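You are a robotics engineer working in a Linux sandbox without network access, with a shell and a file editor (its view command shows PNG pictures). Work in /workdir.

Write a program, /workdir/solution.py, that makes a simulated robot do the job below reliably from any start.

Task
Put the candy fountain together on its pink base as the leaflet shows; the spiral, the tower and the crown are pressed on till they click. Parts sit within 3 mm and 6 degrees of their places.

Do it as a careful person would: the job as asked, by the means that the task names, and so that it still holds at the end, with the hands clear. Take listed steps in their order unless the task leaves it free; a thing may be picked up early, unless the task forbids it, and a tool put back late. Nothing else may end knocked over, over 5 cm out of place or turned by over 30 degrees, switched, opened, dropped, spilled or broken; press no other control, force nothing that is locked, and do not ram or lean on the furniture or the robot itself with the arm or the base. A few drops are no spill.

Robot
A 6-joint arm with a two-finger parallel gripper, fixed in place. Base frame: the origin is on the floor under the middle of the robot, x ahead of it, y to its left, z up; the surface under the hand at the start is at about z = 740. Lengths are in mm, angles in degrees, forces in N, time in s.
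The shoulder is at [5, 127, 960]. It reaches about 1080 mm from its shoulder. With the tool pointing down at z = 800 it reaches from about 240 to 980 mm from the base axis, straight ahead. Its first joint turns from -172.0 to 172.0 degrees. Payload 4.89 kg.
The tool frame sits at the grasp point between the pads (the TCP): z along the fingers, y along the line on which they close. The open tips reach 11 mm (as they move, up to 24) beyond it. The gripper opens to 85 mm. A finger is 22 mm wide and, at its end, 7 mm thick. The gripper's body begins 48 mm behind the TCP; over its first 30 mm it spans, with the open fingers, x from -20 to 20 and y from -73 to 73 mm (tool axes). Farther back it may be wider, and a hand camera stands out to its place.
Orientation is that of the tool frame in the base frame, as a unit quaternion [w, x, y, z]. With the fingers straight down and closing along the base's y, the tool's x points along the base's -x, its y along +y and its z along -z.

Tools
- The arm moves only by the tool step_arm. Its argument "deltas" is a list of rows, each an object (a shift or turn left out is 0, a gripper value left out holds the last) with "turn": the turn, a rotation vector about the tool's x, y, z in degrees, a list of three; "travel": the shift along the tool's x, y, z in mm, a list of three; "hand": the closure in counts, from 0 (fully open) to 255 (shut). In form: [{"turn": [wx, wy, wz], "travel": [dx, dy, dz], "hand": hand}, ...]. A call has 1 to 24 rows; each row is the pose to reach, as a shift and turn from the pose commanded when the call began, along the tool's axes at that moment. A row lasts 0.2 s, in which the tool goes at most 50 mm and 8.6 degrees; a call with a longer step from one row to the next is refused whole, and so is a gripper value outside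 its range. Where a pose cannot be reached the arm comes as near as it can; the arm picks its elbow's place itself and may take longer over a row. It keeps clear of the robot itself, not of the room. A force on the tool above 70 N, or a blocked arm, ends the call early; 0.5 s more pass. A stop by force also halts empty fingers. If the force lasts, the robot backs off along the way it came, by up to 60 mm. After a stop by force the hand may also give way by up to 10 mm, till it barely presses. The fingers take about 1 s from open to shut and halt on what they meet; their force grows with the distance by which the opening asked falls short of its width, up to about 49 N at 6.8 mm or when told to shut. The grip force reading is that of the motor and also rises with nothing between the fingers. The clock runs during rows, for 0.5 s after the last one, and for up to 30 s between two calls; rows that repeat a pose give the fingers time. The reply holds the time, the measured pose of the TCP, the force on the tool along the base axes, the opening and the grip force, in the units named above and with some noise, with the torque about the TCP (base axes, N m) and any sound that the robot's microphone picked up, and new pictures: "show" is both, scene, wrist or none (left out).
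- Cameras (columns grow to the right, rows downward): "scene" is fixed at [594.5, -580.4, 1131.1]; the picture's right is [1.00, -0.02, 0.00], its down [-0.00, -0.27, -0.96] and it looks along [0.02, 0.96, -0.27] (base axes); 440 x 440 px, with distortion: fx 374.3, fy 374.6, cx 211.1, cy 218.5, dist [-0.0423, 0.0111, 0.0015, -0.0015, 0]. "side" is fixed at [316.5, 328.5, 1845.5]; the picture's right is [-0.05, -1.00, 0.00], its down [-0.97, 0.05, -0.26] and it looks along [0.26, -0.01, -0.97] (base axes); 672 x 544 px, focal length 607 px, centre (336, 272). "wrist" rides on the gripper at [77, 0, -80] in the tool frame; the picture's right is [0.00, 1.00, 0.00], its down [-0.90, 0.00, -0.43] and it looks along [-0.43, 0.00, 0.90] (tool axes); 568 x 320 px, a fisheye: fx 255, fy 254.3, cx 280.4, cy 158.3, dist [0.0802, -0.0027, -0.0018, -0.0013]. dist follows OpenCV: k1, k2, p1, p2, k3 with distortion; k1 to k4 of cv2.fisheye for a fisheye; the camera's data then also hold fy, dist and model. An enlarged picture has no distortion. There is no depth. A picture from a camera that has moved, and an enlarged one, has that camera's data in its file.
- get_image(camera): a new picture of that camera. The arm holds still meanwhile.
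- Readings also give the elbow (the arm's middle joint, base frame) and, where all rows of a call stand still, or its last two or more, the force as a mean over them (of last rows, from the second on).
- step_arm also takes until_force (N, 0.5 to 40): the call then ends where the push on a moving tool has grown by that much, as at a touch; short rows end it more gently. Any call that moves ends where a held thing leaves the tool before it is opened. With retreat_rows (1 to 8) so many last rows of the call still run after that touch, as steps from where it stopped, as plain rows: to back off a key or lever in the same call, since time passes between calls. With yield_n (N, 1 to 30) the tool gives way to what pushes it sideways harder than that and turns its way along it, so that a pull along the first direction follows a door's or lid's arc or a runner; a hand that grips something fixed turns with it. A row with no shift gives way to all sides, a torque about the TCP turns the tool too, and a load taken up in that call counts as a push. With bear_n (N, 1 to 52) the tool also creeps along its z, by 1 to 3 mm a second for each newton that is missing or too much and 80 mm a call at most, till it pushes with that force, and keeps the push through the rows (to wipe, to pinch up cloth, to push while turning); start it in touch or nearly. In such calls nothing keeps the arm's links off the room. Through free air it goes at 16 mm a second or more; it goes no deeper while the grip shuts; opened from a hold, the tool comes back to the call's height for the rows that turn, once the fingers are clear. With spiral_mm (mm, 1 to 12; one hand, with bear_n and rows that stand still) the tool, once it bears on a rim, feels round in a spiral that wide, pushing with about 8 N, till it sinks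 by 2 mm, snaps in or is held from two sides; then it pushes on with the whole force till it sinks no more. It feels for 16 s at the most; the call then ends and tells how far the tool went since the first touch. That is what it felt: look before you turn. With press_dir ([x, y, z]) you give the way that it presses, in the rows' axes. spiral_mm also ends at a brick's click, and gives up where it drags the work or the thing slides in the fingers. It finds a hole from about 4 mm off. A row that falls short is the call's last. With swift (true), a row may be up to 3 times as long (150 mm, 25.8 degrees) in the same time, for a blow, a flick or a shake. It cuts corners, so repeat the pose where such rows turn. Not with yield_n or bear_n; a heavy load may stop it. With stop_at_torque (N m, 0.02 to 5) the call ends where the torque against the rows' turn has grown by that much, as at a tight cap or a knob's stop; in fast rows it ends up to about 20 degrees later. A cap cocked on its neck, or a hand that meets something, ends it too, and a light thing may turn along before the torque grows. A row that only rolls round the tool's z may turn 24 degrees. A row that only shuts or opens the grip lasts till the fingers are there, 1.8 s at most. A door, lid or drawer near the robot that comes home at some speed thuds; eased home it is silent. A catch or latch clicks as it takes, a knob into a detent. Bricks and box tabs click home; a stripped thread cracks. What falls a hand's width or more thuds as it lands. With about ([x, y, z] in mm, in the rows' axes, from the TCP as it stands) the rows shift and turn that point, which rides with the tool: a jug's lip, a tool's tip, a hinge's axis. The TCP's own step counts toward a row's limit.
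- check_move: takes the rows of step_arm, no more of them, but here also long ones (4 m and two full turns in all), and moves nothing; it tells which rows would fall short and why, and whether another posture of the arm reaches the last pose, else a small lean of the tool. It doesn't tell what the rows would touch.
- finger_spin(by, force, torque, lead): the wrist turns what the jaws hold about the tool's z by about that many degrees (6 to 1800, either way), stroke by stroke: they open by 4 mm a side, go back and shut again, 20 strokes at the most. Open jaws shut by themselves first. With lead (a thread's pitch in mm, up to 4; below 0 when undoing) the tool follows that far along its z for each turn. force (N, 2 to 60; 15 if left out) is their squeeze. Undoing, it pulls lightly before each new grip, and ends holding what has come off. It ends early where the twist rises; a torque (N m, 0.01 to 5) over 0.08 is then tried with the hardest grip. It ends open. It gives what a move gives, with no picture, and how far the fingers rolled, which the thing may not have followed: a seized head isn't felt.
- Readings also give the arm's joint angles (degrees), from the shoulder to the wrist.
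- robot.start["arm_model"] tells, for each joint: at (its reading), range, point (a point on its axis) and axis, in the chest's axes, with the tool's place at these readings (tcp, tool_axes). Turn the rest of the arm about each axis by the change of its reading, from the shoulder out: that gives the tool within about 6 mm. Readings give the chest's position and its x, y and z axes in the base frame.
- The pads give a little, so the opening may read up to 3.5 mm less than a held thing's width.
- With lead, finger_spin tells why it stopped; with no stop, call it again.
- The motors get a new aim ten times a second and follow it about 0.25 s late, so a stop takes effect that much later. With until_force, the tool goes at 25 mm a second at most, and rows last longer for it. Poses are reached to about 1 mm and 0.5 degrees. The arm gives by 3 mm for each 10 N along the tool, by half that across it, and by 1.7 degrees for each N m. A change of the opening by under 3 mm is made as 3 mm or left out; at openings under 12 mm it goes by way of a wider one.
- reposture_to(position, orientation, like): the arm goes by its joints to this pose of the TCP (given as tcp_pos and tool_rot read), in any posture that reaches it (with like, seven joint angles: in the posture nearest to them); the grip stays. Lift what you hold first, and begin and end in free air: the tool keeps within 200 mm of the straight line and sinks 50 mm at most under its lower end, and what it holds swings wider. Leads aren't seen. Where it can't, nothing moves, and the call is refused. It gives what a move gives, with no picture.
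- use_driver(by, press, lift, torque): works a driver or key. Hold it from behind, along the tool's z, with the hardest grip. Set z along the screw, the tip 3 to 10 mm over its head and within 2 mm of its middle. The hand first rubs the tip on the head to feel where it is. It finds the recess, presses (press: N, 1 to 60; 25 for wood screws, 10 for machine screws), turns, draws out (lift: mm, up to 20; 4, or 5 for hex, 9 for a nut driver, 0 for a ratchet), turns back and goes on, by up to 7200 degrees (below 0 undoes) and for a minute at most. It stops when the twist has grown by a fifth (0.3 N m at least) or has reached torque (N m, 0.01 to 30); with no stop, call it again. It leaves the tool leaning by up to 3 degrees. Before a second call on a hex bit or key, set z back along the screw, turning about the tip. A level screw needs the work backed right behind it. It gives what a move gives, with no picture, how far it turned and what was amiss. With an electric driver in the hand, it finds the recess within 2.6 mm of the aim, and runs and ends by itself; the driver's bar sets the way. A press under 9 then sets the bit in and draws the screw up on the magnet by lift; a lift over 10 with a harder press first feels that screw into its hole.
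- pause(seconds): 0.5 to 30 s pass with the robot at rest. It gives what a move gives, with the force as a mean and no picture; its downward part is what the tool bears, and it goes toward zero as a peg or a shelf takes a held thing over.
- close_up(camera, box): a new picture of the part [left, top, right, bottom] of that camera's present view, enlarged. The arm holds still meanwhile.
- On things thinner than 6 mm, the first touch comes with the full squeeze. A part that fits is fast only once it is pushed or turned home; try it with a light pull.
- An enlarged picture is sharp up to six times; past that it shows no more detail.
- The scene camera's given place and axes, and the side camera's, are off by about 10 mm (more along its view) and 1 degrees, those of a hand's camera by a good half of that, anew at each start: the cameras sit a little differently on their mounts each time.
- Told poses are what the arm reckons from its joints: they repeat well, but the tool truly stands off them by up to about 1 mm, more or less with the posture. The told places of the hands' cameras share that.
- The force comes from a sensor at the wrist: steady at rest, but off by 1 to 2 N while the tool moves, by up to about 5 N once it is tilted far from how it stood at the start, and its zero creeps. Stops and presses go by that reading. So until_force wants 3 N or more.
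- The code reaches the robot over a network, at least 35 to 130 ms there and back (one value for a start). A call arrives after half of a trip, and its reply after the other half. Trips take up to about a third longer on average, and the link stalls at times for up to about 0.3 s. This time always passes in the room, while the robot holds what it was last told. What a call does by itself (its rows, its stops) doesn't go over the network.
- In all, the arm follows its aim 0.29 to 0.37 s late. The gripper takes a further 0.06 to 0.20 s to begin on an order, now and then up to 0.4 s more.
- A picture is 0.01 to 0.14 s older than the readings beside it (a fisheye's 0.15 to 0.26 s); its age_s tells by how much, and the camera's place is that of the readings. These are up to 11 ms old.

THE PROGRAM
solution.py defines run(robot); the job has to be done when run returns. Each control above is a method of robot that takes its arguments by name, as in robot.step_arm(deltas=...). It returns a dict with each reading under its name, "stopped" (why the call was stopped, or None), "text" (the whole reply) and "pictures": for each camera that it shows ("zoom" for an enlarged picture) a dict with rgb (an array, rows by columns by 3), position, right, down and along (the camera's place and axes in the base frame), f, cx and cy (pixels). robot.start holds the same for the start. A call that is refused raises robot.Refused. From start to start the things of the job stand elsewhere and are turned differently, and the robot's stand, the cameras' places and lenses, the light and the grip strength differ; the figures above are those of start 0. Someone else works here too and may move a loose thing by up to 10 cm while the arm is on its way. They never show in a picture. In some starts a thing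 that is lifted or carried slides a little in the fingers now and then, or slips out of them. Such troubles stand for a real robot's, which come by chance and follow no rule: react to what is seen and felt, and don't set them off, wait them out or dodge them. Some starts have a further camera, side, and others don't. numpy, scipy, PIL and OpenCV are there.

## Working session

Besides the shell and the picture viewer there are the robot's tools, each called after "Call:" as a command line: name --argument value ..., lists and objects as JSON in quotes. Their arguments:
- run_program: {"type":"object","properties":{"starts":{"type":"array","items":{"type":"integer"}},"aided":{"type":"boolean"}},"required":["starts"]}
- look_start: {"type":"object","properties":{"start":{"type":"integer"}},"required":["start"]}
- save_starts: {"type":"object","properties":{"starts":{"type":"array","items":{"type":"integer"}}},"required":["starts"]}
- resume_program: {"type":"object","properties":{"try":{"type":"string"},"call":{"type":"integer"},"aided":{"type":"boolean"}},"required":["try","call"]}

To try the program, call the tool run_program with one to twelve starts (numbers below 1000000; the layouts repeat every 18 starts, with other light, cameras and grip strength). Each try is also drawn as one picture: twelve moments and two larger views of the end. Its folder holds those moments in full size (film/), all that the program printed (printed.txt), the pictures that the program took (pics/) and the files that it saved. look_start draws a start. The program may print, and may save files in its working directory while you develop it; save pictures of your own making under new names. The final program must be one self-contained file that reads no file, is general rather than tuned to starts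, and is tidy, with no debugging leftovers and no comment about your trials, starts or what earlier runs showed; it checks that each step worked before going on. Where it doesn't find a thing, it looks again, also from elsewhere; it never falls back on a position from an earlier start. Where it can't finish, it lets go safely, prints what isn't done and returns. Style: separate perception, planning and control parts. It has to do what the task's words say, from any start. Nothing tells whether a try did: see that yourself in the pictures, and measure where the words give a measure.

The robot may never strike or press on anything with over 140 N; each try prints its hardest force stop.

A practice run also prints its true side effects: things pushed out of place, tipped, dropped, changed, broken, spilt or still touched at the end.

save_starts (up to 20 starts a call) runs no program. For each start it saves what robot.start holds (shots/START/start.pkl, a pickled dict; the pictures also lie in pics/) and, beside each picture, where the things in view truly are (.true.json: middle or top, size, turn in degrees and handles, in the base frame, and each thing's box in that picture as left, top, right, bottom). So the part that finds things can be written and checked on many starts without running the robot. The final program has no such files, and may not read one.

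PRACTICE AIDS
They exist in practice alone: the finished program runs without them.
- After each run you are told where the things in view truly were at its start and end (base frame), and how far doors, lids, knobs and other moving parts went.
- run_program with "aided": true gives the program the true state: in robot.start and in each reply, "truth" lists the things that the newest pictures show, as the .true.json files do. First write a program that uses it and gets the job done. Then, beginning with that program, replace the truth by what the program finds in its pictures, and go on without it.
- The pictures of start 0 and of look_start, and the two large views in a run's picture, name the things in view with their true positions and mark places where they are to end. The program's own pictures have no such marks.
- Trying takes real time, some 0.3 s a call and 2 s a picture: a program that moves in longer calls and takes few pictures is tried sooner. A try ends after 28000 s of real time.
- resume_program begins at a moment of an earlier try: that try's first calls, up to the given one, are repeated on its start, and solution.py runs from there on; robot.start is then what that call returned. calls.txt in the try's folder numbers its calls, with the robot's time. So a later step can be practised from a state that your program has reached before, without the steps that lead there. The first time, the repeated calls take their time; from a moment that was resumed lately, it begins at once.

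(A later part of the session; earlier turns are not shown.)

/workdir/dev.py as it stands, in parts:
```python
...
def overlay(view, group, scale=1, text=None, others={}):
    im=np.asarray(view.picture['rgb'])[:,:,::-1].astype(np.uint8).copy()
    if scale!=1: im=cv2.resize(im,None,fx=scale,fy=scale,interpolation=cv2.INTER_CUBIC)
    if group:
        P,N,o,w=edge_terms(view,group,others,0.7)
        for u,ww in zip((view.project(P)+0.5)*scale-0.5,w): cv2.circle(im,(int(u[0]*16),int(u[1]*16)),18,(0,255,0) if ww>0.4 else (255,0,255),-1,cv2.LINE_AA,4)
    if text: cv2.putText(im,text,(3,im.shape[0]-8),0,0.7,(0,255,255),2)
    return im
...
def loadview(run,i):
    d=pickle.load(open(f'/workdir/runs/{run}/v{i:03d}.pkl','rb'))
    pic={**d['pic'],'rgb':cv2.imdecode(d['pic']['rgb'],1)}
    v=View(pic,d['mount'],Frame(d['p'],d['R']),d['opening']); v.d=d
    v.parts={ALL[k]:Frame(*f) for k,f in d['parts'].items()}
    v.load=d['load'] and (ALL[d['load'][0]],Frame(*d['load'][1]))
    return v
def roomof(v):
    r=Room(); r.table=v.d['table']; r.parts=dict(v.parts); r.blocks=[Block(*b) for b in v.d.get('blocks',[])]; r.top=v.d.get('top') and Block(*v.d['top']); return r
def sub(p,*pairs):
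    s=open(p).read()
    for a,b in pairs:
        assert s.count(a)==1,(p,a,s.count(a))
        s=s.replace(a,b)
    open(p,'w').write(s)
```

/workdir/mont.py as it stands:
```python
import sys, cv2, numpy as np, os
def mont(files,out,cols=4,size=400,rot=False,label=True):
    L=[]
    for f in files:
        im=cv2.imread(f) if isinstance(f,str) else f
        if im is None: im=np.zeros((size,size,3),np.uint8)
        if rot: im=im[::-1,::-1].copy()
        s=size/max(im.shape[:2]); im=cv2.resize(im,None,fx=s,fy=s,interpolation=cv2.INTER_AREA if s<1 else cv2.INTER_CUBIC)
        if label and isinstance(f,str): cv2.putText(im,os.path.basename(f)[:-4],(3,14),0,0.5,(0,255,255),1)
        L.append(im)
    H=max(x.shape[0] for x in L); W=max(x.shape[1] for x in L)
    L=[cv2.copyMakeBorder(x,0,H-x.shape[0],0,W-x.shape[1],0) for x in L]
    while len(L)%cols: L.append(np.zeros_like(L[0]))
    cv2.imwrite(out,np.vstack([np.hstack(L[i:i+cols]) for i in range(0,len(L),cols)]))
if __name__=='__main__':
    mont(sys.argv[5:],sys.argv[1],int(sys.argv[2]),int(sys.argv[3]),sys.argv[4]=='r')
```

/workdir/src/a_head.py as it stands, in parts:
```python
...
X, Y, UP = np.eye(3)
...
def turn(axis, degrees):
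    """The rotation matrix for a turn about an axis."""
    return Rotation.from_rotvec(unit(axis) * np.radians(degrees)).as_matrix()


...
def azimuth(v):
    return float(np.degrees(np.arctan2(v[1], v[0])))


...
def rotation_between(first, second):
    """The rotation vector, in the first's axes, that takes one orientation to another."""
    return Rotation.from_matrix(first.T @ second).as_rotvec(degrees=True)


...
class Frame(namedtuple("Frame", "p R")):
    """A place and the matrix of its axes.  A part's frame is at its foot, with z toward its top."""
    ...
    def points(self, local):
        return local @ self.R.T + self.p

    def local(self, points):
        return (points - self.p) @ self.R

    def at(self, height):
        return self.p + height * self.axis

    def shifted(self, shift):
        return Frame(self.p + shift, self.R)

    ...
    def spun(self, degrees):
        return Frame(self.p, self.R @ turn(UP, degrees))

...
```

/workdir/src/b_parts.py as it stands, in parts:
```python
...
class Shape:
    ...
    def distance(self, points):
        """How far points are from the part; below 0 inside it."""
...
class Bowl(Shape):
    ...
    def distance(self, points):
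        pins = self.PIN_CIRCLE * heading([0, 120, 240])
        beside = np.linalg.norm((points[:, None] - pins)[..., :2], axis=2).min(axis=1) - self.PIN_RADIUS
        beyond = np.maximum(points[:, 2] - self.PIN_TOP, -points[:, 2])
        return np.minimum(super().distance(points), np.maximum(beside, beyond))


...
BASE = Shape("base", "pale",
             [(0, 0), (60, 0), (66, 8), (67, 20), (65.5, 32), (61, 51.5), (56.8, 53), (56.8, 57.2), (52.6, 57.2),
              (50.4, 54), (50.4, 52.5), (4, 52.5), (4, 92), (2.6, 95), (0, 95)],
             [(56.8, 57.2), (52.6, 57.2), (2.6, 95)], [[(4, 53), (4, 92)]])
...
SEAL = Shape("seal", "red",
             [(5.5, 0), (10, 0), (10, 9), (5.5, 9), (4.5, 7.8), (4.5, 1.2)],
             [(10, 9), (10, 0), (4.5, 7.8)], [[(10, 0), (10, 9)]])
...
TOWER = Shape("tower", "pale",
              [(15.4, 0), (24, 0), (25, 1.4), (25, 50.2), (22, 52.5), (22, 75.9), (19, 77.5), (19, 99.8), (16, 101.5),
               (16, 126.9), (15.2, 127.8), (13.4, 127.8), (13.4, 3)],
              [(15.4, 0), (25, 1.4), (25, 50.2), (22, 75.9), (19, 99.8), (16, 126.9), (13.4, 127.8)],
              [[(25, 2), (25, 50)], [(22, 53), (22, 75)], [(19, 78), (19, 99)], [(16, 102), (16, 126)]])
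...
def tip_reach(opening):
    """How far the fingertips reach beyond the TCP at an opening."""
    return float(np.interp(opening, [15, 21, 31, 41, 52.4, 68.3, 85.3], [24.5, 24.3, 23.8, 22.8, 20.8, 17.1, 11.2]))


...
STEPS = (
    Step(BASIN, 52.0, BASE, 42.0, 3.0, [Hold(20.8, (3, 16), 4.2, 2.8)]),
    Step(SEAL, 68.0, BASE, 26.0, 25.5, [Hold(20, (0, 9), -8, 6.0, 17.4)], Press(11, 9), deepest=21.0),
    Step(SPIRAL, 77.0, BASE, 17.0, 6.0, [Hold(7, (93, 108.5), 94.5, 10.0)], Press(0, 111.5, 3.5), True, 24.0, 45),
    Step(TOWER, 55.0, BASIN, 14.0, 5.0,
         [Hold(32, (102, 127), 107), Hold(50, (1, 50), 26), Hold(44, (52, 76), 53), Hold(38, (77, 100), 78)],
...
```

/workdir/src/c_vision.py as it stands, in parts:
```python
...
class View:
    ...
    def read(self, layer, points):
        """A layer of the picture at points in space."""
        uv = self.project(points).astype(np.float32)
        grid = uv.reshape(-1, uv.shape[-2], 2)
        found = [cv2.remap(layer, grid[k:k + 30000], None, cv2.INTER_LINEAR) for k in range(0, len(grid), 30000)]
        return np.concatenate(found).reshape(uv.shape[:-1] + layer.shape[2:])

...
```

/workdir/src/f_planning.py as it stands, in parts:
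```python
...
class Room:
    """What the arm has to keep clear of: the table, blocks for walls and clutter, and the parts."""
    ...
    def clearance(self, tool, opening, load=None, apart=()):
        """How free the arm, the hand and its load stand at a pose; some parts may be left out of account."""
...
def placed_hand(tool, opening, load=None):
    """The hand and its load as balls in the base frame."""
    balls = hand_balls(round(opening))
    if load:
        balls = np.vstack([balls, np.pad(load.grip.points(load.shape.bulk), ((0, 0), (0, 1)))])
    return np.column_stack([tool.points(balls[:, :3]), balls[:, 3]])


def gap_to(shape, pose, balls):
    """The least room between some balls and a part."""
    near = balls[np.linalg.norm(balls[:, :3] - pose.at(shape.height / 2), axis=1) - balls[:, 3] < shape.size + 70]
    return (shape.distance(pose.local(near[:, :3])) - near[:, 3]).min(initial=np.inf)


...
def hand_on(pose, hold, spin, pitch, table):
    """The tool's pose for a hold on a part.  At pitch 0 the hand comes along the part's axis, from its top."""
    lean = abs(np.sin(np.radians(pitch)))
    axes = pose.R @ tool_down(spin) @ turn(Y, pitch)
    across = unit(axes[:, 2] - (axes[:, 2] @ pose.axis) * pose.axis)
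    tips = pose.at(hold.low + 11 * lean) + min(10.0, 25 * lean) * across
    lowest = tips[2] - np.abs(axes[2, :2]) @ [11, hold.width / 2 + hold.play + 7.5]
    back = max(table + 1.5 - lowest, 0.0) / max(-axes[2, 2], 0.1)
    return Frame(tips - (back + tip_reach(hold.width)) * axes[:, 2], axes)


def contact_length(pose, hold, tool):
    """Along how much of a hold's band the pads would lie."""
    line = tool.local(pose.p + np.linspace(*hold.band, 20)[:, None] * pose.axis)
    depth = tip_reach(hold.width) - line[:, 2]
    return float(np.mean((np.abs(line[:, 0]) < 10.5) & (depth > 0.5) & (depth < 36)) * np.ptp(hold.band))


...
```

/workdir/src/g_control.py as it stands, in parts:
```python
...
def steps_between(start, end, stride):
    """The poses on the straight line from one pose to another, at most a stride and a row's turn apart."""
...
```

```bash
cd /workdir && cat x_hook.py x_drop.py x_seal.py dev.py summ.py; ls; ls runs 2>/dev/null | tail -30
```

```text
# ---------------- development hook ----------------
import time as _time, pickle as _pickle, traceback as _tb
np.set_printoptions(precision=1,suppress=True,linewidth=200)
_log=open('log.txt','w'); _S={'t':0,'n':0,'v':0,'truth':{},'t0':_time.time(),'depth':0,'w':None}
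_NAMES={'base':'fountain base','basin':'fountain basin','seal':'spindle seal','spiral':'spiral feeder','tower':'fountain tower','guide':'spiral guide','crown':'fountain crown'}
def _L(*a): print(f"[{_S['n']:3d} {_S['t']:5.0f}s]",*a,file=_log,flush=True)
class _Spy:
    def __init__(s,r): s.r=r; s.start=r.start; s.Refused=r.Refused
    def __getattr__(s,k):
        f=getattr(s.r,k)
        def g(**kw):
            rep=f(**kw); _S['n']+=1; _S['t']=rep.get('time_s',_S['t'])
            for t in rep.get('truth') or []:
                o=_S['truth'].get(t['name']); _S['truth'][t['name']]=t
                if o and np.linalg.norm(np.subtract(o['centre'],t['centre']))>15 and t['foot_top_z'][0]<755 and o['foot_top_z'][0]<755: _L('  ~truth moved',t['name'],o['centre'],'->',t['centre'],t['tilt'])
            if k=='step_arm':
                ex=[x for x in rep['text'].split('\n') if x.split(':')[0] not in('time_s','tcp_pos','tool_rot','wrist_force','ft_torque','opening','grip_force','joint angles','elbow','chest position','chest axes',"joints allow a turn about the tool's z of",'mean force','truth') and x.strip()]
                opt={a:b for a,b in kw.items() if a not in('deltas','press_dir')}
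                if ex or 'bear_n' in opt or kw['deltas'][0].get('hand',0)>=200 or (opt and _S.get('goal') and np.hypot(*(_S['goal'].p-rep['tcp_pos'])[:2])<9):
                    _L('   arm',opt or kw['deltas'][0].get('hand',''),np.array(rep['tcp_pos']),'F',np.array(rep['wrist_force']),'o',rep['opening'],'|'.join(ex).replace('the force on the tool changed by as much as was asked','TOUCH').replace("; the commanded pose now lies on the row's line, as far along as the tool got",'')[:300])
            return rep
        return g
def _ov(view,group,others,text):
    im=np.asarray(view.picture['rgb'])[:,:,::-1].astype(np.uint8).copy()
    P,N,o,w=edge_terms(view,group,others,0.7)
    if len(P):
        for u,ww in zip(view.project(P),w): cv2.circle(im,(int(u[0]*16),int(u[1]*16)),18,(0,255,0) if ww>0.4 else (255,0,255),-1,cv2.LINE_AA,4)
    cv2.putText(im,text,(3,im.shape[0]-8),0,0.7,(0,255,255),2)
    cv2.imwrite(f"o{view.id:03d}_{text.split()[1]}.jpg",im)
_vi=View.__init__
def _vinit(s,picture,mount,tool,opening):
    _vi(s,picture,mount,tool,opening); _S['v']+=1; s.id=_S['v']
    w=_S['w']
    _pickle.dump({'pic':{**picture,'rgb':cv2.imencode('.png',np.asarray(picture['rgb']))[1]},'p':tool.p,'R':tool.R,'opening':opening,'mount':mount,'call':_S['n'],'truth':dict(_S['truth']),
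        'parts':{k.name:tuple(v) for k,v in w.room.parts.items()},'load':w.load and (w.load.shape.name,tuple(w.load.grip)),'table':w.room.table,'blocks':[tuple(b) for b in w.room.blocks],'top':w.room.top and tuple(w.room.top)},open(f'v{s.id:03d}.pkl','wb'))
View.__init__=_vinit
def _tr(shape,pose):
    t=_S['truth'].get(_NAMES.get(shape.name,shape.name))
    return f"err {pose.at(shape.height/2)-t['centre']} tt {t['tilt']}" if t else ''
def _fitlog(name,oi):
    f=globals()[name]
    def g(view,shape,*a,**k):
        _S['depth']+=1; r=f(view,shape,*a,**k); _S['depth']-=1
        if _S['depth']==0 and r:
            ex=''
            if name=='fit_held':
                gr=view.tool.inverse@r.pose; ex=f"slid {gr.at(shape.height)-a[0].at(shape.height)} {angle_between(gr.axis,a[0].axis):.1f}deg"
            if name in('fit_seated','fit_threaded'): sg=unit((a[0].p-view.eye)*[1,1,0]); of=r.pose.at(shape.height/2)-a[0].at(shape.height/2); ex=f"off along {of@sg:.2f} across {of@np.cross(UP,sg):.2f} z {of[2]:.2f}"
            _L(f"  v{view.id} {name} {shape.name} m={r.match:.2f} n={r.count} {r.pose.p} tilt {r.pose.tilt:.1f}",ex,_tr(shape,r.pose))
            _ov(view,{shape:r.pose},a[oi],f"v{view.id} {shape.name.split()[0]} {r.match:.2f}")
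        return r
    globals()[name]=g
for _n in ('fit_resting','fit_held','fit_seated','fit_threaded'): _fitlog(_n,-1)
_spot=spot
def spot(view,masks,shape,*a):
    _S['depth']+=1; r=_spot(view,masks,shape,*a); _S['depth']-=1
    return r
_st=stands_there
def stands_there(view,masks,shape,fit,others):
    r=_st(view,masks,shape,fit,others)
    if _S['depth']==0 and (not r or fit.match<SURE): _L(f"  stands {r} colour {colour_share(view,masks,shape,fit.pose,others)[0]:.2f} wood {wood_share(view,masks,shape,fit.pose,others)[0]:.2f}")
    return r
_fg=fit_group
def fit_group(view,group,others,reach):
    g,m,c=_fg(view,group,others,reach); _L(f"  v{view.id} group m={m:.2f} n={c} shift {g[BASE].p-group[BASE].p}"); _ov(view,g,others,f"v{view.id} group {m:.2f}"); return g,m,c
_cal=calibrate
def calibrate(*a):
    r=_cal(*a); _L('  calibrate',np.degrees(r[0][:3]).round(2).tolist(),r[0][3:],r[1].p,np.round(r[2],2).tolist()); return r
_route=route
def route(room,start,goal,opening,load=None):
    t=_time.time(); r=_route(room,start,goal,opening,load); t=_time.time()-t
    c=np.array([room.clearance(f,opening,load) for f in r]).min(axis=0)
    if t>1 or c[1]<15: _L(f"  route {len(r)} nodes {t:.1f}s min ease/gap/low {c} to {goal.p}")
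    return r
_pg=plan_grasp
def plan_grasp(room,step,pose,*a,**k):
    t=_time.time(); r=_pg(room,step,pose,*a,**k)
    if not a: _L(f"  grasp {r and (r.hold.width,r.pitch,r.tool.p,posture_for(r.tool).angles)} {_time.time()-t:.1f}s")
    return r
def _trace(cls,name):
    f=getattr(cls,name)
    def g(s,*a,**k):
        _L(name,*[x.shape.name if isinstance(x,Step) else x.name if isinstance(x,Shape) else x for x in a if isinstance(x,(Step,Shape,np.ndarray)) and np.size(x if isinstance(x,np.ndarray) else 0)<4])
        try: return f(s,*a,**k)
        except Setback as e: _L('!! SETBACK in',name,e); raise
    setattr(cls,name,g)
for _c,_ns in ((Scout,'scan locate look_over'),(Assembly,'do take put_on press_home recover'),(Fountain,'inspect'),(Worker,'set_down')):
    for _n in _ns.split(): _trace(_c,_n)
def _mapimg(M,room,name):
    im=np.zeros(M.blur.shape+(3,),np.uint8); im[np.isfinite(M.blur)]=60; im[M.bare]=(40,90,140); o=M.outline(); im[o&M.covered]=(170,170,170); im[o&~M.bare&np.isfinite(M.blur)]=(255,255,255)
    for b in room.blocks: im[np.abs(b.distance(M.cells.reshape(-1,3)+UP*10)).reshape(o.shape)<3]=(0,0,255)
    for sh,p in room.parts.items():
        c=((p.at(sh.height/2)-M.cells[0,0])/M.CELL); cv2.circle(im,(int(c[1]),int(c[0])),int(sh.radius/M.CELL),(0,200,0),1)
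    cv2.circle(im,(280,280),5,(0,255,0),-1); cv2.imwrite(name,im[::-1,::-1])
_ub=Scout.search
def _ubw(s,*a,**k):
    m=s.missing(a[0]); _ub(s,*a,**k)
    if m: _S['m']=_S.get('m',0)+1; _mapimg(s.map,s.room,f"map{_S['m']:02d}.png"); _L('searched',[x.name for x in m][:3],'missing',[x.name for x in s.missing(a[0])])
Scout.search=_ubw
_lu=Assembly.line_up
def _luw(s,step):
    g=_lu(s,step); _S['goal']=g; _L('  goal',g.p,'tilt %.2f'%s.worker.held.tilt); return g
Assembly.line_up=_luw
_wi=Worker.__init__
def _winit(s,robot): _wi(s,robot); _S['w']=s
Worker.__init__=_winit
_run=run
def run(robot):
    try: _run(_Spy(robot))
    except Exception: _L(_tb.format_exc()); raise
    finally: _L('real time',round(_time.time()-_S['t0']),'cpu',round(_time.process_time()),'views',_S['v'])
# ---- dev: drop parts on purpose ----
_DROP={'left':None,'done':set(),'rng':None,'load':None}
_SPAN=(2,22)
_send=Arm.send
def _dsend(s,rows,**options):
    w=_S['w']; D=_DROP
    if D['rng'] is None: D['rng']=np.random.default_rng(int(abs(s.robot.start['tcp_pos'][0])*10))
    if w and w.load and not options and 'hand' not in rows[0] and w.load.shape not in D['done']:
        if D['left'] is None: D['left']=int(D['rng'].integers(*_SPAN))
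        if D['left']<=len(rows):
            k=D['left']; D['left']=None; D['done'].add(w.load.shape); o=s.opening
            h=int(np.clip(255*(1-(o+7)/85),0,255))
            _send(s,rows[:k-1]+[{**r,'hand':h} for r in rows[k-1:k+2]]+[{**rows[:k+2][-1]}]*min(2,max(0,22-k)))
            _L('  ## DROPPED',w.load.shape.name,'row',k,w.held.p)
            try: s.set_opening(16 if w.load.shape is SEAL else 0)
            except Slip: pass
            raise Slip('it slipped out of the fingers')
        D['left']-=len(rows)
    elif w and w.load and options and D['left'] is not None: D['left']=None; D['done'].add(w.load.shape)
    return _send(s,rows,**options)
Arm.send=_dsend
def run(robot):
    def st(rows):
        r=robot.step_arm(deltas=rows); return r,f"{r['opening']}/{r['grip_force']}{'!' if r['stopped'] else ''}"
    def goto(p,n):
        c=np.array(st([{}])[0]['tcp_pos']); d=R.T@(p-c)
        return st([{'travel':(d*min(k,n)/n).tolist()} for k in range(1,n+2)])
    w,x,y,z=robot.start['tool_rot']; R=Rotation.from_quat([x,y,z,w]).as_matrix(); p0=np.array(robot.start['tcp_pos'])
    for h in (203,200,206,210,215,203,200,206,210,215,203,206,210):
        out=[st([{'hand':h}])[1] for _ in range(2)]+[st([{}])[1] for _ in range(2)]
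        r,t=goto(p0+[0,0,40],4); out.append('lift '+t)
        r=robot.close_up(camera='wrist',box=[230,130,330,230])
        c=[t for t in r['truth'] if 'seal' in t['name']][0]['centre']
        cv2.imwrite(f"s{r['time_s']:.0f}_{h}.png",np.asarray(r['pictures']['zoom']['rgb'])[:,:,::-1])
        print(h,*out,np.round(np.subtract(c,r['tcp_pos']),1))
        goto(p0,6); st([{'hand':160}])
import glob, pickle, json, os, time
from mont import mont
for _f in sorted(glob.glob('/workdir/src/*.py')): exec(compile(open(_f).read(), _f, 'exec'))
np.set_printoptions(precision=2,suppress=True,linewidth=160)
def oldview(f, mount=np.zeros(6)):
    d=pickle.load(open(f,'rb'))
    return View(d['pic'],mount,Frame(d['p'],d['R']),d['opening'])
def overlay(view, group, scale=1, text=None, others={}):
    im=np.asarray(view.picture['rgb'])[:,:,::-1].astype(np.uint8).copy()
    if scale!=1: im=cv2.resize(im,None,fx=scale,fy=scale,interpolation=cv2.INTER_CUBIC)
    if group:
        P,N,o,w=edge_terms(view,group,others,0.7)
        for u,ww in zip((view.project(P)+0.5)*scale-0.5,w): cv2.circle(im,(int(u[0]*16),int(u[1]*16)),18,(0,255,0) if ww>0.4 else (255,0,255),-1,cv2.LINE_AA,4)
    if text: cv2.putText(im,text,(3,im.shape[0]-8),0,0.7,(0,255,255),2)
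    return im
ALL={s.name:s for s in SHAPES+(PEG,)}
def loadview(run,i):
    d=pickle.load(open(f'/workdir/runs/{run}/v{i:03d}.pkl','rb'))
    pic={**d['pic'],'rgb':cv2.imdecode(d['pic']['rgb'],1)}
    v=View(pic,d['mount'],Frame(d['p'],d['R']),d['opening']); v.d=d
    v.parts={ALL[k]:Frame(*f) for k,f in d['parts'].items()}
    v.load=d['load'] and (ALL[d['load'][0]],Frame(*d['load'][1]))
    return v
def roomof(v):
    r=Room(); r.table=v.d['table']; r.parts=dict(v.parts); r.blocks=[Block(*b) for b in v.d.get('blocks',[])]; r.top=v.d.get('top') and Block(*v.d['top']); return r
def sub(p,*pairs):
    s=open(p).read()
    for a,b in pairs:
        assert s.count(a)==1,(p,a,s.count(a))
        s=s.replace(a,b)
    open(p,'w').write(s)
"""python3 summ.py prefix [-v] : snaps, threading, setbacks of each run"""
import sys,glob,re
for d in sorted(glob.glob(f'runs/{sys.argv[1]}*')):
    L=open(d+'/log.txt').read().split('\n'); step=None; snaps=[]; goals={}; sb=[]; thuds=[]; forces={}
    for i,l in enumerate(L):
        m=re.search(r'\] do (.*)',l)
        if m: step=m[1].split()[0]
        m=re.search(r"'bear_n': ([\d.]+)",l)
        if m: forces[step]=m[1]
        if 'heard' in l:
            h=re.search(r'heard: ([^|]*)',l)[1]
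            (thuds if 'thud' in h else snaps).append(f"{step}:{h}@{m[1] if m else '-'}")
        if ' goal ' in l: goals[step]=goals.get(step,0)+1
        if 'SETBACK' in l: sb.append(f"{i}:{step}:{l.split('SETBACK in ')[1][:42]}")
        if 'Traceback' in l: sb.append('CRASH')
    print(d[5:],' '.join(snaps),thuds or '',{k:v for k,v in goals.items() if v>1} or '',L[-2][12:] if len(L)>1 else '')
    for s in sb: print('     ',s)
build.py
dev.py
ed.py
lib0.py
mont.py
mount0.npy
mount14.npy
pics
runs
shots
solution.py
src
start0
summ.py
t1.py
t10.py
t11.py
t12.py
t13.py
t14.py
t15.py
t16.py
t17.py
t18.py
t2.py
t3.py
t4.py
t5.py
t6.py
t7.py
t8.py
t9.py
view
x_drop.py
x_hook.py
x_pano.py
x_seal.py
x_track.py
018_start0
019_start0
020_start121
020_start122
021_start181
021_start183
021_start185
021_start188
021_start193
021_start194
022_start181
022_start183
022_start185
022_start188
022_start193
022_start194
022_start200
022_start202
022_start204
022_start215
023_start185
024_start205
024_start207
024_start208
024_start209
024_start210
024_start213
024_start214
024_start216
025_start209
```

```bash
cd /workdir && cat build.py && sed -i "s/s{r\['time_s'\]:.0f}_{h}.png/s{len(os.listdir('.'))}_{h}.png/; s/^def run(robot):/import os\ndef run(robot):/" x_seal.py && python3 build.py x_seal.py && tail -20 solution.py; sed -n 125,140p runs/024_start209/calls.txt | cut -c1-200
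```

```text
"""python3 build.py [dev files...] -> solution.py (sources, then optional development hooks)"""
import sys, glob
s=''.join(open(f).read() for f in sorted(glob.glob('/workdir/src/*.py')))
for f in sys.argv[1:]: s+='\n\n'+open(f).read()
compile(s,'solution.py','exec'); open('/workdir/solution.py','w').write(s); print(len(s.splitlines()),'lines')
1841 lines
    else:
        print("The fountain is put together.")


import os
def run(robot):
    def st(rows):
        r=robot.step_arm(deltas=rows); return r,f"{r['opening']}/{r['grip_force']}{'!' if r['stopped'] else ''}"
    def goto(p,n):
        c=np.array(st([{}])[0]['tcp_pos']); d=R.T@(p-c)
        return st([{'travel':(d*min(k,n)/n).tolist()} for k in range(1,n+2)])
    w,x,y,z=robot.start['tool_rot']; R=Rotation.from_quat([x,y,z,w]).as_matrix(); p0=np.array(robot.start['tcp_pos'])
    for h in (203,200,206,210,215,203,200,206,210,215,203,206,210):
        out=[st([{'hand':h}])[1] for _ in range(2)]+[st([{}])[1] for _ in range(2)]
        r,t=goto(p0+[0,0,40],4); out.append('lift '+t)
        r=robot.close_up(camera='wrist',box=[230,130,330,230])
        c=[t for t in r['truth'] if 'seal' in t['name']][0]['centre']
        cv2.imwrite(f"s{len(os.listdir('.'))}_{h}.png",np.asarray(r['pictures']['zoom']['rgb'])[:,:,::-1])
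        print(h,*out,np.round(np.subtract(c,r['tcp_pos']),1))
        goto(p0,6); st([{'hand':160}])
125 213.2 s close_up
126 214.6 s step_arm
127 216.5 s step_arm
128 218.5 s step_arm
129 218.6 s close_up
130 220.6 s step_arm
131 222.0 s step_arm
132 222.1 s close_up
133 226.4 s step_arm
134 228.5 s step_arm
135 229.6 s step_arm
136 231.1 s step_arm
137 231.1 s close_up
138 232.5 s step_arm
139 233.9 s step_arm
140 235.7 s step_arm
```

Call:
resume_program --try "024_start209" --call 133 --aided true

```text
start 209: the program crashed; ended at 234 s after 7 calls; force stops 0; side effects: fn seal is still touched; picture: runs/026_start209/film.png
truly, at the start (base frame, mm): fountain base middle [574.0, 507.0, 787.0], turned -47.0 degrees; fountain basin middle [380.0, 584.0, 758.0], turned -165.0 degrees; spindle seal middle [229.0, 641.0, 744.0], turned 126.0 degrees; large tier middle [791.0, 431.0, 756.0], turned -29.0 degrees; medium tier middle [649.0, 358.0, 754.0], turned -36.0 degrees; small tier middle [803.0, 152.0, 753.0], turned -155.0 degrees; spiral guide middle [486.0, 401.0, 748.0], turned 58.0 degrees; spiral feeder middle [311.0, 743.0, 808.0], turned -44.0 degrees; fountain tower middle [315.0, 861.0, 765.0], turned 39.0 degrees; fountain crown middle [876.0, 295.0, 756.0], turned -56.0 degrees; drying peg middle [311.0, 743.0, 753.0], turned -44.0 degrees
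truly, at the end (base frame, mm): fountain base middle [574.0, 507.0, 787.0], turned -47.0 degrees; fountain basin middle [577.0, 510.0, 810.0], turned -166.0 degrees; spindle seal middle [227.0, 641.0, 785.0], turned 129.0 degrees; large tier middle [791.0, 431.0, 756.0], turned -29.0 degrees; medium tier middle [649.0, 358.0, 754.0], turned -36.0 degrees; small tier middle [803.0, 152.0, 753.0], turned -155.0 degrees; spiral guide middle [486.0, 401.0, 748.0], turned 58.0 degrees; spiral feeder middle [311.0, 743.0, 808.0], turned -44.0 degrees; fountain tower middle [315.0, 861.0, 765.0], turned 39.0 degrees; fountain crown middle [876.0, 295.0, 756.0], turned -56.0 degrees; drying peg middle [311.0, 743.0, 753.0], turned -44.0 degrees
Traceback (most recent call last):
  File "solution.py", line 1840, in run
    print(h,*out,np.round(np.subtract(c,r['tcp_pos']),1))
                                        ~^^^^^^^^^^^
KeyError: 'tcp_pos'
```

```bash
cd /workdir && sed -i "s/np.subtract(c,r\['tcp_pos'\])/np.subtract(c,p0+[0,0,40])/" x_seal.py && python3 build.py x_seal.py
```

```text
1841 lines
```

Call:
resume_program --try "024_start209" --call 133 --aided true

```text
start 209: the program ran to its end; ended at 384 s after 130 calls; force stops 0; side effects: none; picture: runs/027_start209/film.png
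truly, at the start (base frame, mm): fountain base middle [574.0, 507.0, 787.0], turned -47.0 degrees; fountain basin middle [380.0, 584.0, 758.0], turned -165.0 degrees; spindle seal middle [229.0, 641.0, 744.0], turned 126.0 degrees; large tier middle [791.0, 431.0, 756.0], turned -29.0 degrees; medium tier middle [649.0, 358.0, 754.0], turned -36.0 degrees; small tier middle [803.0, 152.0, 753.0], turned -155.0 degrees; spiral guide middle [486.0, 401.0, 748.0], turned 58.0 degrees; spiral feeder middle [311.0, 743.0, 808.0], turned -44.0 degrees; fountain tower middle [315.0, 861.0, 765.0], turned 39.0 degrees; fountain crown middle [876.0, 295.0, 756.0], turned -56.0 degrees; drying peg middle [311.0, 743.0, 753.0], turned -44.0 degrees
truly, at the end (base frame, mm): fountain base middle [574.0, 507.0, 787.0], turned -47.0 degrees; fountain basin middle [577.0, 510.0, 810.0], turned -166.0 degrees; spindle seal middle [227.0, 641.0, 744.0], turned 125.0 degrees; large tier middle [791.0, 431.0, 756.0], turned -29.0 degrees; medium tier middle [649.0, 358.0, 754.0], turned -36.0 degrees; small tier middle [803.0, 152.0, 753.0], turned -155.0 degrees; spiral guide middle [486.0, 401.0, 748.0], turned 58.0 degrees; spiral feeder middle [311.0, 743.0, 808.0], turned -44.0 degrees; fountain tower middle [315.0, 861.0, 765.0], turned 39.0 degrees; fountain crown middle [876.0, 295.0, 756.0], turned -56.0 degrees; drying peg middle [311.0, 743.0, 753.0], turned -44.0 degrees
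203 18.3/6.4 18.3/6.1 18.3/6.1 18.3/6.2 lift 18.3/5.9 [  0.2   0.3 -21.1]
200 18.9/2.9 18.9/3.1 18.9/3.1 18.9/2.8 lift 18.9/2.4 [  0.2   0.3 -21.1]
206 18.0/8.2 18.0/8.0 18.0/7.6 18.0/7.8 lift 18.0/8.7 [ -0.8   0.3 -22.1]
210 17.1/12.6 17.1/12.5 17.1/12.9 17.1/12.6 lift 17.1/12.8 [  0.2  -0.7 -22.1]
215 16.5/17.8 16.5/18.0 16.5/18.0 16.5/18.1 lift 16.5/18.0 [  0.2   0.3 -22.1]
203 21.6/0.9! 18.9/3.5! 18.3/4.7! 18.3/4.3 lift 18.3/3.8 [  0.2   0.3 -22.1]
200 18.9/2.0 18.9/2.1 18.9/2.3 18.9/1.8 lift 18.9/2.1 [  0.2   0.3 -21.1]
206 17.7/8.6 17.7/8.9 17.7/8.7 17.7/9.1 lift 17.7/8.8 [  0.2   0.3 -21.1]
210 17.1/11.8 17.1/12.1 17.1/11.8 17.1/10.8 lift 17.1/11.9 [  0.2   0.3 -21.1]
215 16.5/18.6 16.5/18.2 16.5/18.1 16.5/17.9 lift 16.5/18.5 [ -0.8   0.3 -21.1]
203 20.4/0.8! 18.3/4.5 18.3/4.7 18.3/4.8 lift 18.3/5.0 [ -0.8   0.3 -21.1]
206 18.0/6.2 18.0/6.9 18.0/6.2 18.0/5.9 lift 18.0/6.0 [  0.2   0.3 -20.1]
210 16.8/13.4 16.8/12.5 16.8/12.9 16.8/13.3 lift 16.8/12.5 [  0.2   0.3 -22.1]
```

```bash
cd /workdir; grep -n "do seal" -A42 runs/024_start209/log.txt | cut -c1-210; ls runs/027_start209 | head -30
```

```text
70:[114   195s] do seal
71-[114   195s] locate seal
72-[116   199s]   v53 fit_resting seal m=0.93 n=65 [229.7 641.2 740.1] tilt 0.1  err [0.7 0.2 0.6] tt 0
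73-[116   199s] take seal
74-[116   199s]   grasp (20, 0, array([229.7, 641.2, 766. ]), array([63.5, -0.1, 90. ,  3.5])) 0.1s
75-[119   203s]   v54 fit_resting seal m=0.93 n=65 [229.7 641.  739.9] tilt 0.0  err [ 0.7 -0.   0.4] tt 0
76-[121   209s]    arm 203 [229.5 641.2 765.7] F [0.3 0.2 0.5] o 18.9 
77-[122   210s]    arm 203 [229.5 641.2 765.7] F [0.1 0.2 0.3] o 18.9 
78-[123   212s]   ## DROPPED seal row 3 [229.6 640.9 779.8]
79-[124   213s]    arm 207 [229.6 641.  805.6] F [-0.3  0.4  0. ] o 15.6 
80-[124   213s] !! SETBACK in take it slipped out of the fingers
81-[124   213s] recover seal
82-[125   213s]   v55 fit_held seal m=0.16 n=42 [229.4 640.4 779.5] tilt 0.2 slid [ 0.6 -0.1  0.3] 0.2deg err [ 3.4 -0.6 40. ] tt 0
83-[126   215s] locate seal
84-[129   218s]   v56 fit_resting seal m=0.93 n=65 [226.7 641.5 739.7] tilt 0.1  err [0.7 0.5 0.2] tt 0
85-[129   218s] take seal
86-[129   218s]   grasp (20, 0, array([226.7, 641.4, 766. ]), array([ 63.8,  -0.1,  90. , -16.3])) 0.3s
87-[132   222s]   v57 fit_resting seal m=0.93 n=65 [226.7 641.1 739.9] tilt 0.0  err [0.7 0.1 0.4] tt 0
88-[134   228s]    arm 203 [226.7 640.7 766.4] F [-0.2 -0.1  0.8] o 18.9 stopped in row 1: the held thing left the tool; the commanded pose is now the measured one
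89-[135   230s]    arm 203 [226.7 640.7 766.4] F [-0.1 -0.1  1. ] o 18.9 stopped in row 1: the held thing left the tool; the commanded pose is now the measured one
90-[136   231s]    arm  [226.8 640.6 805.8] F [0.3 0.1 0. ] o 16.8 stopped in row 5: the held thing left the tool; the commanded pose is now the measured one
91-[136   231s] !! SETBACK in take it slipped out of the fingers
92-[136   231s] recover seal
93-[137   231s]   v58 fit_held seal m=0.21 n=45 [226.  636.1 773.4] tilt 0.4 slid [ 4.9 -0.1  6. ] 0.4deg err [-2.  -4.9 33.9] tt 0
94-[138   232s] locate seal
95-[141   236s]   v59 fit_resting seal m=0.93 n=65 [227.9 641.  739.9] tilt 0.0  err [-0.1 -0.   0.4] tt 0
96-[141   236s] take seal
97-[141   236s]   grasp (20, 0, array([227.9, 640.9, 766. ]), array([63.6, -0. , 90. , 23.6])) 0.1s
98-[144   241s]   v60 fit_resting seal m=0.93 n=65 [227.7 641.  739.8] tilt 0.0  err [-0.3  0.   0.3] tt 0
99-[146   246s]    arm 203 [227.6 641.3 765.5] F [-0.2  0.5  0.6] o 18.3 
100-[147   248s]    arm 203 [227.6 641.3 765.5] F [0.1 0.4 0.6] o 18.3 
101-[148   249s]    arm  [227.7 641.2 805.7] F [-0.3  0.5  0.2] o 16.5 stopped in row 5: the held thing left the tool; the commanded pose is now the measured one
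102-[148   249s] !! SETBACK in take it slipped out of the fingers
103-[148   249s] recover seal
104-[149   249s]   v61 fit_held seal m=0.13 n=42 [227.7 640.8 779.9] tilt 0.1 slid [ 0.2 -0.4  0.1] 0.1deg err [ 0.7 -0.2 40.4] tt 0
105-[150   251s] locate seal
106-[153   255s]   v62 fit_resting seal m=0.93 n=65 [227.8 641.4 740.1] tilt 0.1  err [0.8 0.4 0.6] tt 0
107-[153   255s] take seal
108-[153   255s]   grasp (20, 0, array([227.7, 641.4, 766. ]), array([ 63.7,  -0.1,  90. , -36.4])) 0.5s
109-[156   260s]   v63 fit_resting seal m=0.92 n=65 [227.6 641.4 739.9] tilt 0.0  err [0.6 0.4 0.4] tt 0
110-[158   266s]    arm 203 [227.6 641.3 766.1] F [0.1 0.4 1.1] o 18.3 
111-[159   267s]    arm 203 [227.6 641.3 766.1] F [0.2 0.2 0.9] o 18.3 
112-[160   268s] put_on seal
calls.txt
film
film.png
pics
printed.txt
s10_200.png
s11_206.png
s12_210.png
s13_215.png
s14_203.png
s15_206.png
s16_210.png
s4_203.png
s5_200.png
s6_206.png
s7_210.png
s8_215.png
s9_203.png
solution.py
```

```bash
cd /workdir && cat > x_seal.py <<'E'
def run(robot):
    S={}
    def st(rows,**k):
        r=robot.step_arm(deltas=rows,**k); w,x,y,z=r['tool_rot']; S['f']=Frame(np.array(r['tcp_pos']),Rotation.from_quat([x,y,z,w]).as_matrix())
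        return r,f"{r['opening']}/{r['grip_force']}{'!' if r['stopped'] else ''}"
    def goto(g,stride,**k):
        f=S['f']; P=steps_between(f,g,stride); P=(P+P[-1:])[:24]
        return st([{'travel':f.local(q.p).tolist(),'turn':rotation_between(f.R,q.R).tolist()} for q in P],**k)
    def seal():
        r=robot.close_up(camera='wrist',box=[230,130,330,230]); return np.array([t for t in r['truth'] if 'seal' in t['name']][0]['centre'],float)
    st([{}]); f0=S['f']; rng=np.random.default_rng(1); c=seal(); res={}
    for i in range(48):
        h=(203,208,214,224)[i%4]
        g=Frame(np.r_[c[:2]+[.2,.0]+rng.normal(0,.4,2),766.0],f0.R).spun(rng.uniform(-40,40))
        goto(g.shifted(30*UP),10); goto(g,4)
        out=[st([{'hand':h}])[1] for _ in range(2)]
        r,t=goto(g.shifted(40*UP),10); c=seal(); ok=c[2]>770
        res.setdefault(h,[]).append(int(ok))
        if not ok or '!' in t+''.join(out): print(h,*out,'lift',t,c-g.p)
        goto(g,6); st([{'hand':160}]); c=seal()
    print(res)
E
python3 build.py x_seal.py
```

```text
1846 lines
```

Call:
resume_program --try "024_start209" --call 133 --aided true

```text
start 209: the program ran to its end; ended at 861 s after 434 calls; force stops 0; side effects: none; picture: runs/028_start209/film.png
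truly, at the start (base frame, mm): fountain base middle [574.0, 507.0, 787.0], turned -47.0 degrees; fountain basin middle [380.0, 584.0, 758.0], turned -165.0 degrees; spindle seal middle [229.0, 641.0, 744.0], turned 126.0 degrees; large tier middle [791.0, 431.0, 756.0], turned -29.0 degrees; medium tier middle [649.0, 358.0, 754.0], turned -36.0 degrees; small tier middle [803.0, 152.0, 753.0], turned -155.0 degrees; spiral guide middle [486.0, 401.0, 748.0], turned 58.0 degrees; spiral feeder middle [311.0, 743.0, 808.0], turned -44.0 degrees; fountain tower middle [315.0, 861.0, 765.0], turned 39.0 degrees; fountain crown middle [876.0, 295.0, 756.0], turned -56.0 degrees; drying peg middle [311.0, 743.0, 753.0], turned -44.0 degrees
truly, at the end (base frame, mm): fountain base middle [574.0, 507.0, 787.0], turned -47.0 degrees; fountain basin middle [577.0, 510.0, 810.0], turned -166.0 degrees; spindle seal middle [225.0, 644.0, 744.0], turned 168.0 degrees; large tier middle [791.0, 431.0, 756.0], turned -29.0 degrees; medium tier middle [649.0, 358.0, 754.0], turned -36.0 degrees; small tier middle [803.0, 152.0, 753.0], turned -155.0 degrees; spiral guide middle [486.0, 401.0, 748.0], turned 58.0 degrees; spiral feeder middle [311.0, 743.0, 808.0], turned -44.0 degrees; fountain tower middle [315.0, 861.0, 765.0], turned 39.0 degrees; fountain crown middle [876.0, 295.0, 756.0], turned -56.0 degrees; drying peg middle [311.0, 743.0, 753.0], turned -44.0 degrees
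{203: [1, 1, 1, 1, 1, 1, 1, 1, 1, 1, 1, 1], 208: [1, 1, 1, 1, 1, 1, 1, 1, 1, 1, 1, 1], 214: [1, 1, 1, 1, 1, 1, 1, 1, 1, 1, 1, 1], 224: [1, 1, 1, 1, 1, 1, 1, 1, 1, 1, 1, 1]}
```

```bash
cd /workdir && python3 - <<'E'
from ed import sub
sub('src/b_parts.py',("-8, 6.0, 17.4)","-8, 6.0, 16.0)"))
E
grep -n "DROPPED spiral" -A26 runs/024_start205/log.txt | cut -c1-190
cat > t19.py <<'E'
from dev import *
def why(room,step,pose,pitches):
    pose=Frame(pose.p, turn(UP, azimuth(pose.axis)) @ turn(Y, pose.tilt))
    for hold in step.holds:
      for pitch in pitches:
        for spin in range(0,360,10):
            tool=hand_on(pose,hold,spin,pitch,room.table); slant=180-tool.tilt
            if slant>55 or abs(tool.R[2,1])>0.1: continue
            op=hold.width+2*hold.play
            c=room.clearance(tool,op,apart={step.shape:pose})
            print(step.shape.name,pitch,spin,'slant %.0f contact %.1f'%(slant,contact_length(pose,hold,tool)),np.array(c),'own %.1f shut %.1f'%(gap_to(step.shape,pose,placed_hand(Frame(tool.at(-3.0),tool.R),op)),gap_to(step.shape,pose,placed_hand(tool,hold.width+3))))
room=Room()
for step in (STEPS[2],STEPS[1]):
    print([ (round(r.tilt,1),r.p) for r in step.shape.rests])
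    rest=min(step.shape.rests,key=lambda r:abs(r.tilt-90))
    why(room,step,Frame(np.array([650,130,740.]),turn(UP,180))@rest,(-90,-60,-45,45,60,90))
E
python3 t19.py
```

```text
123:[181   342s]   ## DROPPED spiral row 3 [301.  561.2 868.4]
124-[182   343s]    arm 255 [301.1 561.6 987.5] F [-1.5 -0.3 -0.5] o 0.0 
125-[182   343s] !! SETBACK in put_on it slipped out of the fingers
126-[182   343s] recover spiral
127-[183   345s]    arm 225 [301.4 561.8 986.2] F [-1.3  0.   0.1] o 10.1 
128-[183   345s] locate spiral
129-[186   348s]   v70 fit_resting spiral m=0.06 n=101 [300.1 554.7 747.7] tilt 0.1  err [69.  30.7 51.4] tt 90
130-[186   348s]   stands False colour 0.00 wood 0.96
131-[186   348s] scan [301.1 561.5 806.7]
132-[189   351s]   v72 fit_resting spiral m=0.78 n=203 [247.6 577.  748.7] tilt 90.2  err [-0.7  0.  -3.4] tt 90
133-[189   351s] take spiral
134-[189   351s]   grasp (7, 90, array([207.1, 479.2, 770.7]), array([ 67. ,  -1.9, 109.9,  -5.2])) 0.4s
135-[192   358s]   v73 fit_resting spiral m=0.81 n=193 [246.8 575.6 751.6] tilt 88.9  err [-1.9 -1.3  0.7] tt 90
136-[194   364s]    arm 255 [205.7 478.3 776.4] F [-0.6 -2.1  2.2] o 0.0 
137-[195   365s]    arm 255 [205.7 478.3 776.4] F [-0.6 -2.1  2.4] o 0.0 
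138-[197   369s] !! SETBACK in take the fingers didn't close on it
139-[197   369s] recover spiral
140-[197   369s] locate spiral
141-[200   373s]   v74 fit_resting spiral m=0.76 n=214 [246.2 576.  752.1] tilt 88.4  err [-0.4 -1.2  1.6] tt 90
142-[200   373s] take spiral
143-[200   373s]   grasp (7, 60, array([208.5, 464. , 770.5]), array([ 56.7, -30. ,  90.8, -19. ])) 0.7s
144-[203   379s]   v75 fit_resting spiral m=0.71 n=140 [246.2 576.2 751.4] tilt 89.9  err [-0.4 -1.  -0.6] tt 90
145-[205   386s]    arm 255 [208.4 464.  766.6] F [-2.6  1.   1. ] o 6.8 
146-[206   387s]    arm 255 [208.4 463.9 766.6] F [-2.6  0.9  0.7] o 6.8 
147-[207   389s] set_down spiral
148-[207   389s] !! SETBACK in set_down there is no place to set the spiral down
149-[207   389s] recover spiral
[(0.0, array([0., 0., 0.])), (90.0, array([-55.75,   0.  ,  12.  ]))]
spiral -90 0 slant 0 contact 13.2 [-9.58   inf  2.5 ] own 4.7 shut 2.0
spiral -60 0 slant 30 contact 9.3 [-9.51   inf  1.93] own 8.7 shut 1.5
spiral -45 0 slant 45 contact 1.6 [-9.53   inf  1.85] own 10.6 shut 2.4
spiral 45 180 slant 45 contact 1.6 [60.     inf  1.85] own 10.6 shut 2.4
spiral 60 180 slant 30 contact 9.3 [61.72   inf  1.93] own 8.7 shut 1.5
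spiral 90 180 slant 0 contact 13.2 [55.   inf  2.5] own 4.7 shut 2.0
[(0.0, array([0., 0., 0.])), (90.0, array([-4.5,  0. , 10. ]))]
seal -90 0 slant 0 contact 9.0 [-9.61   inf  2.13] own 6.7 shut 2.3
seal -60 0 slant 30 contact 7.6 [-9.56   inf  2.05] own 6.0 shut 1.9
seal -45 0 slant 45 contact 0.0 [-9.59   inf  1.95] own 6.6 shut 1.5
seal 45 180 slant 45 contact 0.0 [60.     inf  1.95] own 6.6 shut 1.5
seal 60 180 slant 30 contact 7.6 [61.75   inf  2.05] own 6.0 shut 1.9
seal 90 180 slant 0 contact 9.0 [55.     inf  2.13] own 6.7 shut 2.3
```

```bash
cd /workdir && python3 - <<'E'
from ed import sub
sub('src/f_planning.py',("""    back = max(table + 1.5 - lowest, 0.0) / max(-axes[2, 2], 0.1)
    return Frame(tips - (back + tip_reach(hold.width)) * axes[:, 2], axes)""","""    return Frame(tips + max(table + 1.5 - lowest, 0.0) * UP - tip_reach(hold.width) * axes[:, 2], axes)"""))
E
python3 t19.py | grep -v " -"; grep -n "DROPPED tower" -A16 runs/024_start209/log.txt | cut -c1-190; grep -n "DROPPED seal" -A14 runs/024_start207/log.txt | cut -c1-190
cat > t20.py <<'E'
from dev import *
ims=[]
for run,i in (('024_start209',88),('024_start209',89),('024_start207',0)):
    if i==0:
        import re; L=open(f'runs/{run}/log.txt').read(); i=int(re.findall(r'v(\d+) fit_resting seal',L)[-1])
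    v=loadview(run,i); ims.append(cv2.resize(overlay(v,{}),(420,420)))
    r=roomof(v); sh=TOWER if '209' in run else SEAL; p=r.parts.get(sh)
    if p: print(run,i,p.p,p.axis,[round(b.distance(p.points(sh.bulk)).min()) for b in r.blocks],r.parts[BASE].p, [b.normals[0] for b in r.blocks if len(b.normals)==1])
cv2.imwrite('view/a.png',np.hstack(ims))
E
python3 t20.py
```

```text
[(0.0, array([0., 0., 0.])), (90.0, array([-55.75,   0.  ,  12.  ]))]
spiral 45 180 slant 45 contact 8.5 [60.     inf  1.85] own 7.2 shut 2.2
spiral 60 180 slant 30 contact 11.6 [61.72   inf  1.93] own 5.9 shut 1.5
spiral 90 180 slant 0 contact 13.2 [55.   inf  2.5] own 4.7 shut 2.0
[(0.0, array([0., 0., 0.])), (90.0, array([-4.5,  0. , 10. ]))]
seal 45 180 slant 45 contact 9.0 [60.     inf  1.95] own 6.1 shut 1.5
seal 60 180 slant 30 contact 9.0 [61.75   inf  2.05] own 6.0 shut 1.9
seal 90 180 slant 0 contact 9.0 [55.     inf  2.13] own 6.7 shut 2.3
192:[252   434s]   ## DROPPED tower row 3 [328.9 770.3 808. ]
193-[253   436s]    arm 255 [434.5 821.7 821.2] F [0.1 0.3 0.3] o 0.0 
194-[253   436s] !! SETBACK in set_down it slipped out of the fingers
195-[253   436s] recover tower
196-[254   438s]    arm 225 [434.6 821.7 821.2] F [ 0.1  0.5 -0.3] o 9.9 
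197-[254   438s] locate tower
198-[257   443s]   v87 fit_resting tower m=0.10 n=220 [332.2 761.9 764.1] tilt 90.3  err [  53.7 -119.1   -1.2] tt 90
199-[257   443s]   stands False colour 0.00 wood 1.00
200-[257   443s] scan [385.2 800.5 765.1]
201-[260   444s]   v89 fit_resting tower m=0.66 n=193 [278.6 877.9 768.2] tilt 90.3  err [ 0.  -3.   2.9] tt 90
202-[260   444s] take tower
203-[260   444s]   grasp None 1.6s
204-[260   444s] !! SETBACK in take the fingers can't get at it
205-[260   444s] recover tower
206-[260   444s] locate tower
207-[262   450s]   v90 fit_resting tower m=0.81 n=195 [278.7 880.6 765.9] tilt 89.8  err [ 0.1 -0.4  1.2] tt 90
208-[262   450s] take tower
73:[116   203s]   ## DROPPED seal row 3 [509.2 431.4 876.7]
74-[117   204s]    arm 207 [509.5 431.6 902.8] F [-0.1 -0.4  0.3] o 16.0 
75-[117   204s] !! SETBACK in put_on it slipped out of the fingers
76-[117   204s] recover seal
77-[118   204s]   v50 fit_held seal m=0.13 n=43 [503.6 428.4 869.4] tilt 8.6 slid [4.9 0.  7.4] 8.8deg err [  3.2  58.7 129.8] tt 180
78-[119   205s] locate seal
79-[119   205s]   route 3 nodes 0.0s min ease/gap/low [ 54.6  13.6 101.7] to [500.1 416.6 866.7]
80-[122   209s]   v51 fit_resting seal m=0.06 n=65 [514.9 431.4 742. ] tilt 0.0  err [13.9 61.4  2.5] tt 180
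81-[122   209s]   stands False colour 0.00 wood 1.00
82-[122   209s] scan [509.1 431.5 745.4]
83-[125   211s]   v53 fit_resting seal m=0.95 n=65 [500.5 369.9 740.6] tilt 0.2  err [-0.5 -0.1  1.1] tt 180
84-[125   211s] take seal
85-[125   211s]   grasp None 0.7s
86-[125   211s] !! SETBACK in take the fingers can't get at it
87-[125   211s] recover seal
024_start207 67 [500.24 369.61 740.81] [-0. -0.  1.] [508, 415, 194, 601, 1033] [590.76 374.63 740.82] [array([-0.71, -0.7 ,  0.  ]), array([ 0.71, -0.7 , -0.  ])]
```

View /workdir/view/a.png

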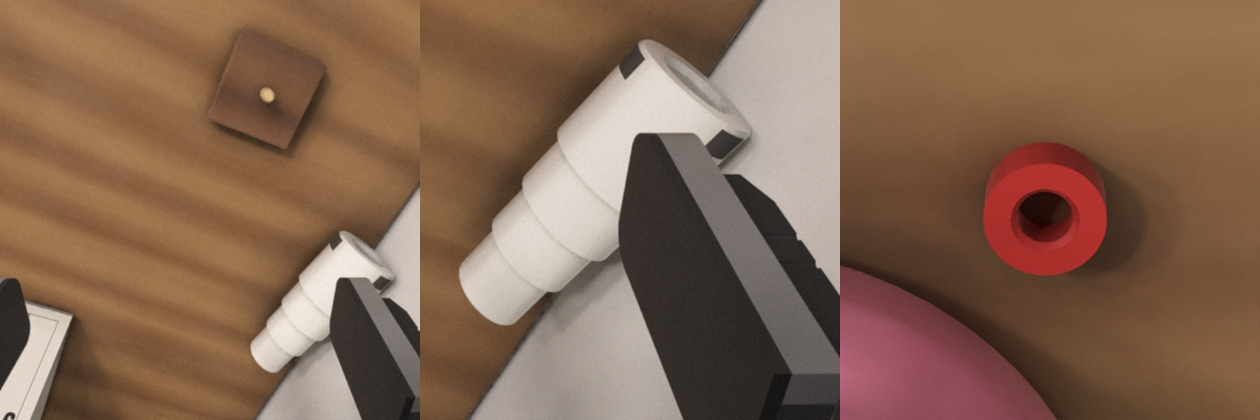

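```bash
cd /workdir && cat > t20.py <<'E'
from dev import *
import re
ims=[]
for run in ('022_start181','022_start194'):
    L=open(f'runs/{run}/log.txt').read().split('\n')
    k=[i for i,l in enumerate(L) if 'calibrate' in l][0]; i0=int(re.findall(r'v(\d+)',' '.join(L[:k]))[-1])
    for i in range(i0+1,i0+9):
        v=loadview(run,i); ims.append(cv2.resize(overlay(v,{},text=str(i)),(320,320)))
    print(run,i0,v.d['truth']['fountain base'])
cv2.imwrite('view/a.png',np.vstack([np.hstack(ims[k:k+4]) for k in range(0,16,4)]))
E
python3 t20.py
```

```text
022_start181 11 {'name': 'fountain base', 'centre': [601.0, 565.0, 787.0], 'size': [134.0, 142.0, 95.0], 'yaw': 60.0, 'tilt': 0, 'foot_top_z': [740.0, 835.0]}
022_start194 9 {'name': 'fountain base', 'centre': [791.0, -169.0, 787.0], 'size': [134.0, 142.0, 95.0], 'yaw': 0.0, 'tilt': 0, 'foot_top_z': [740.0, 835.0]}
```

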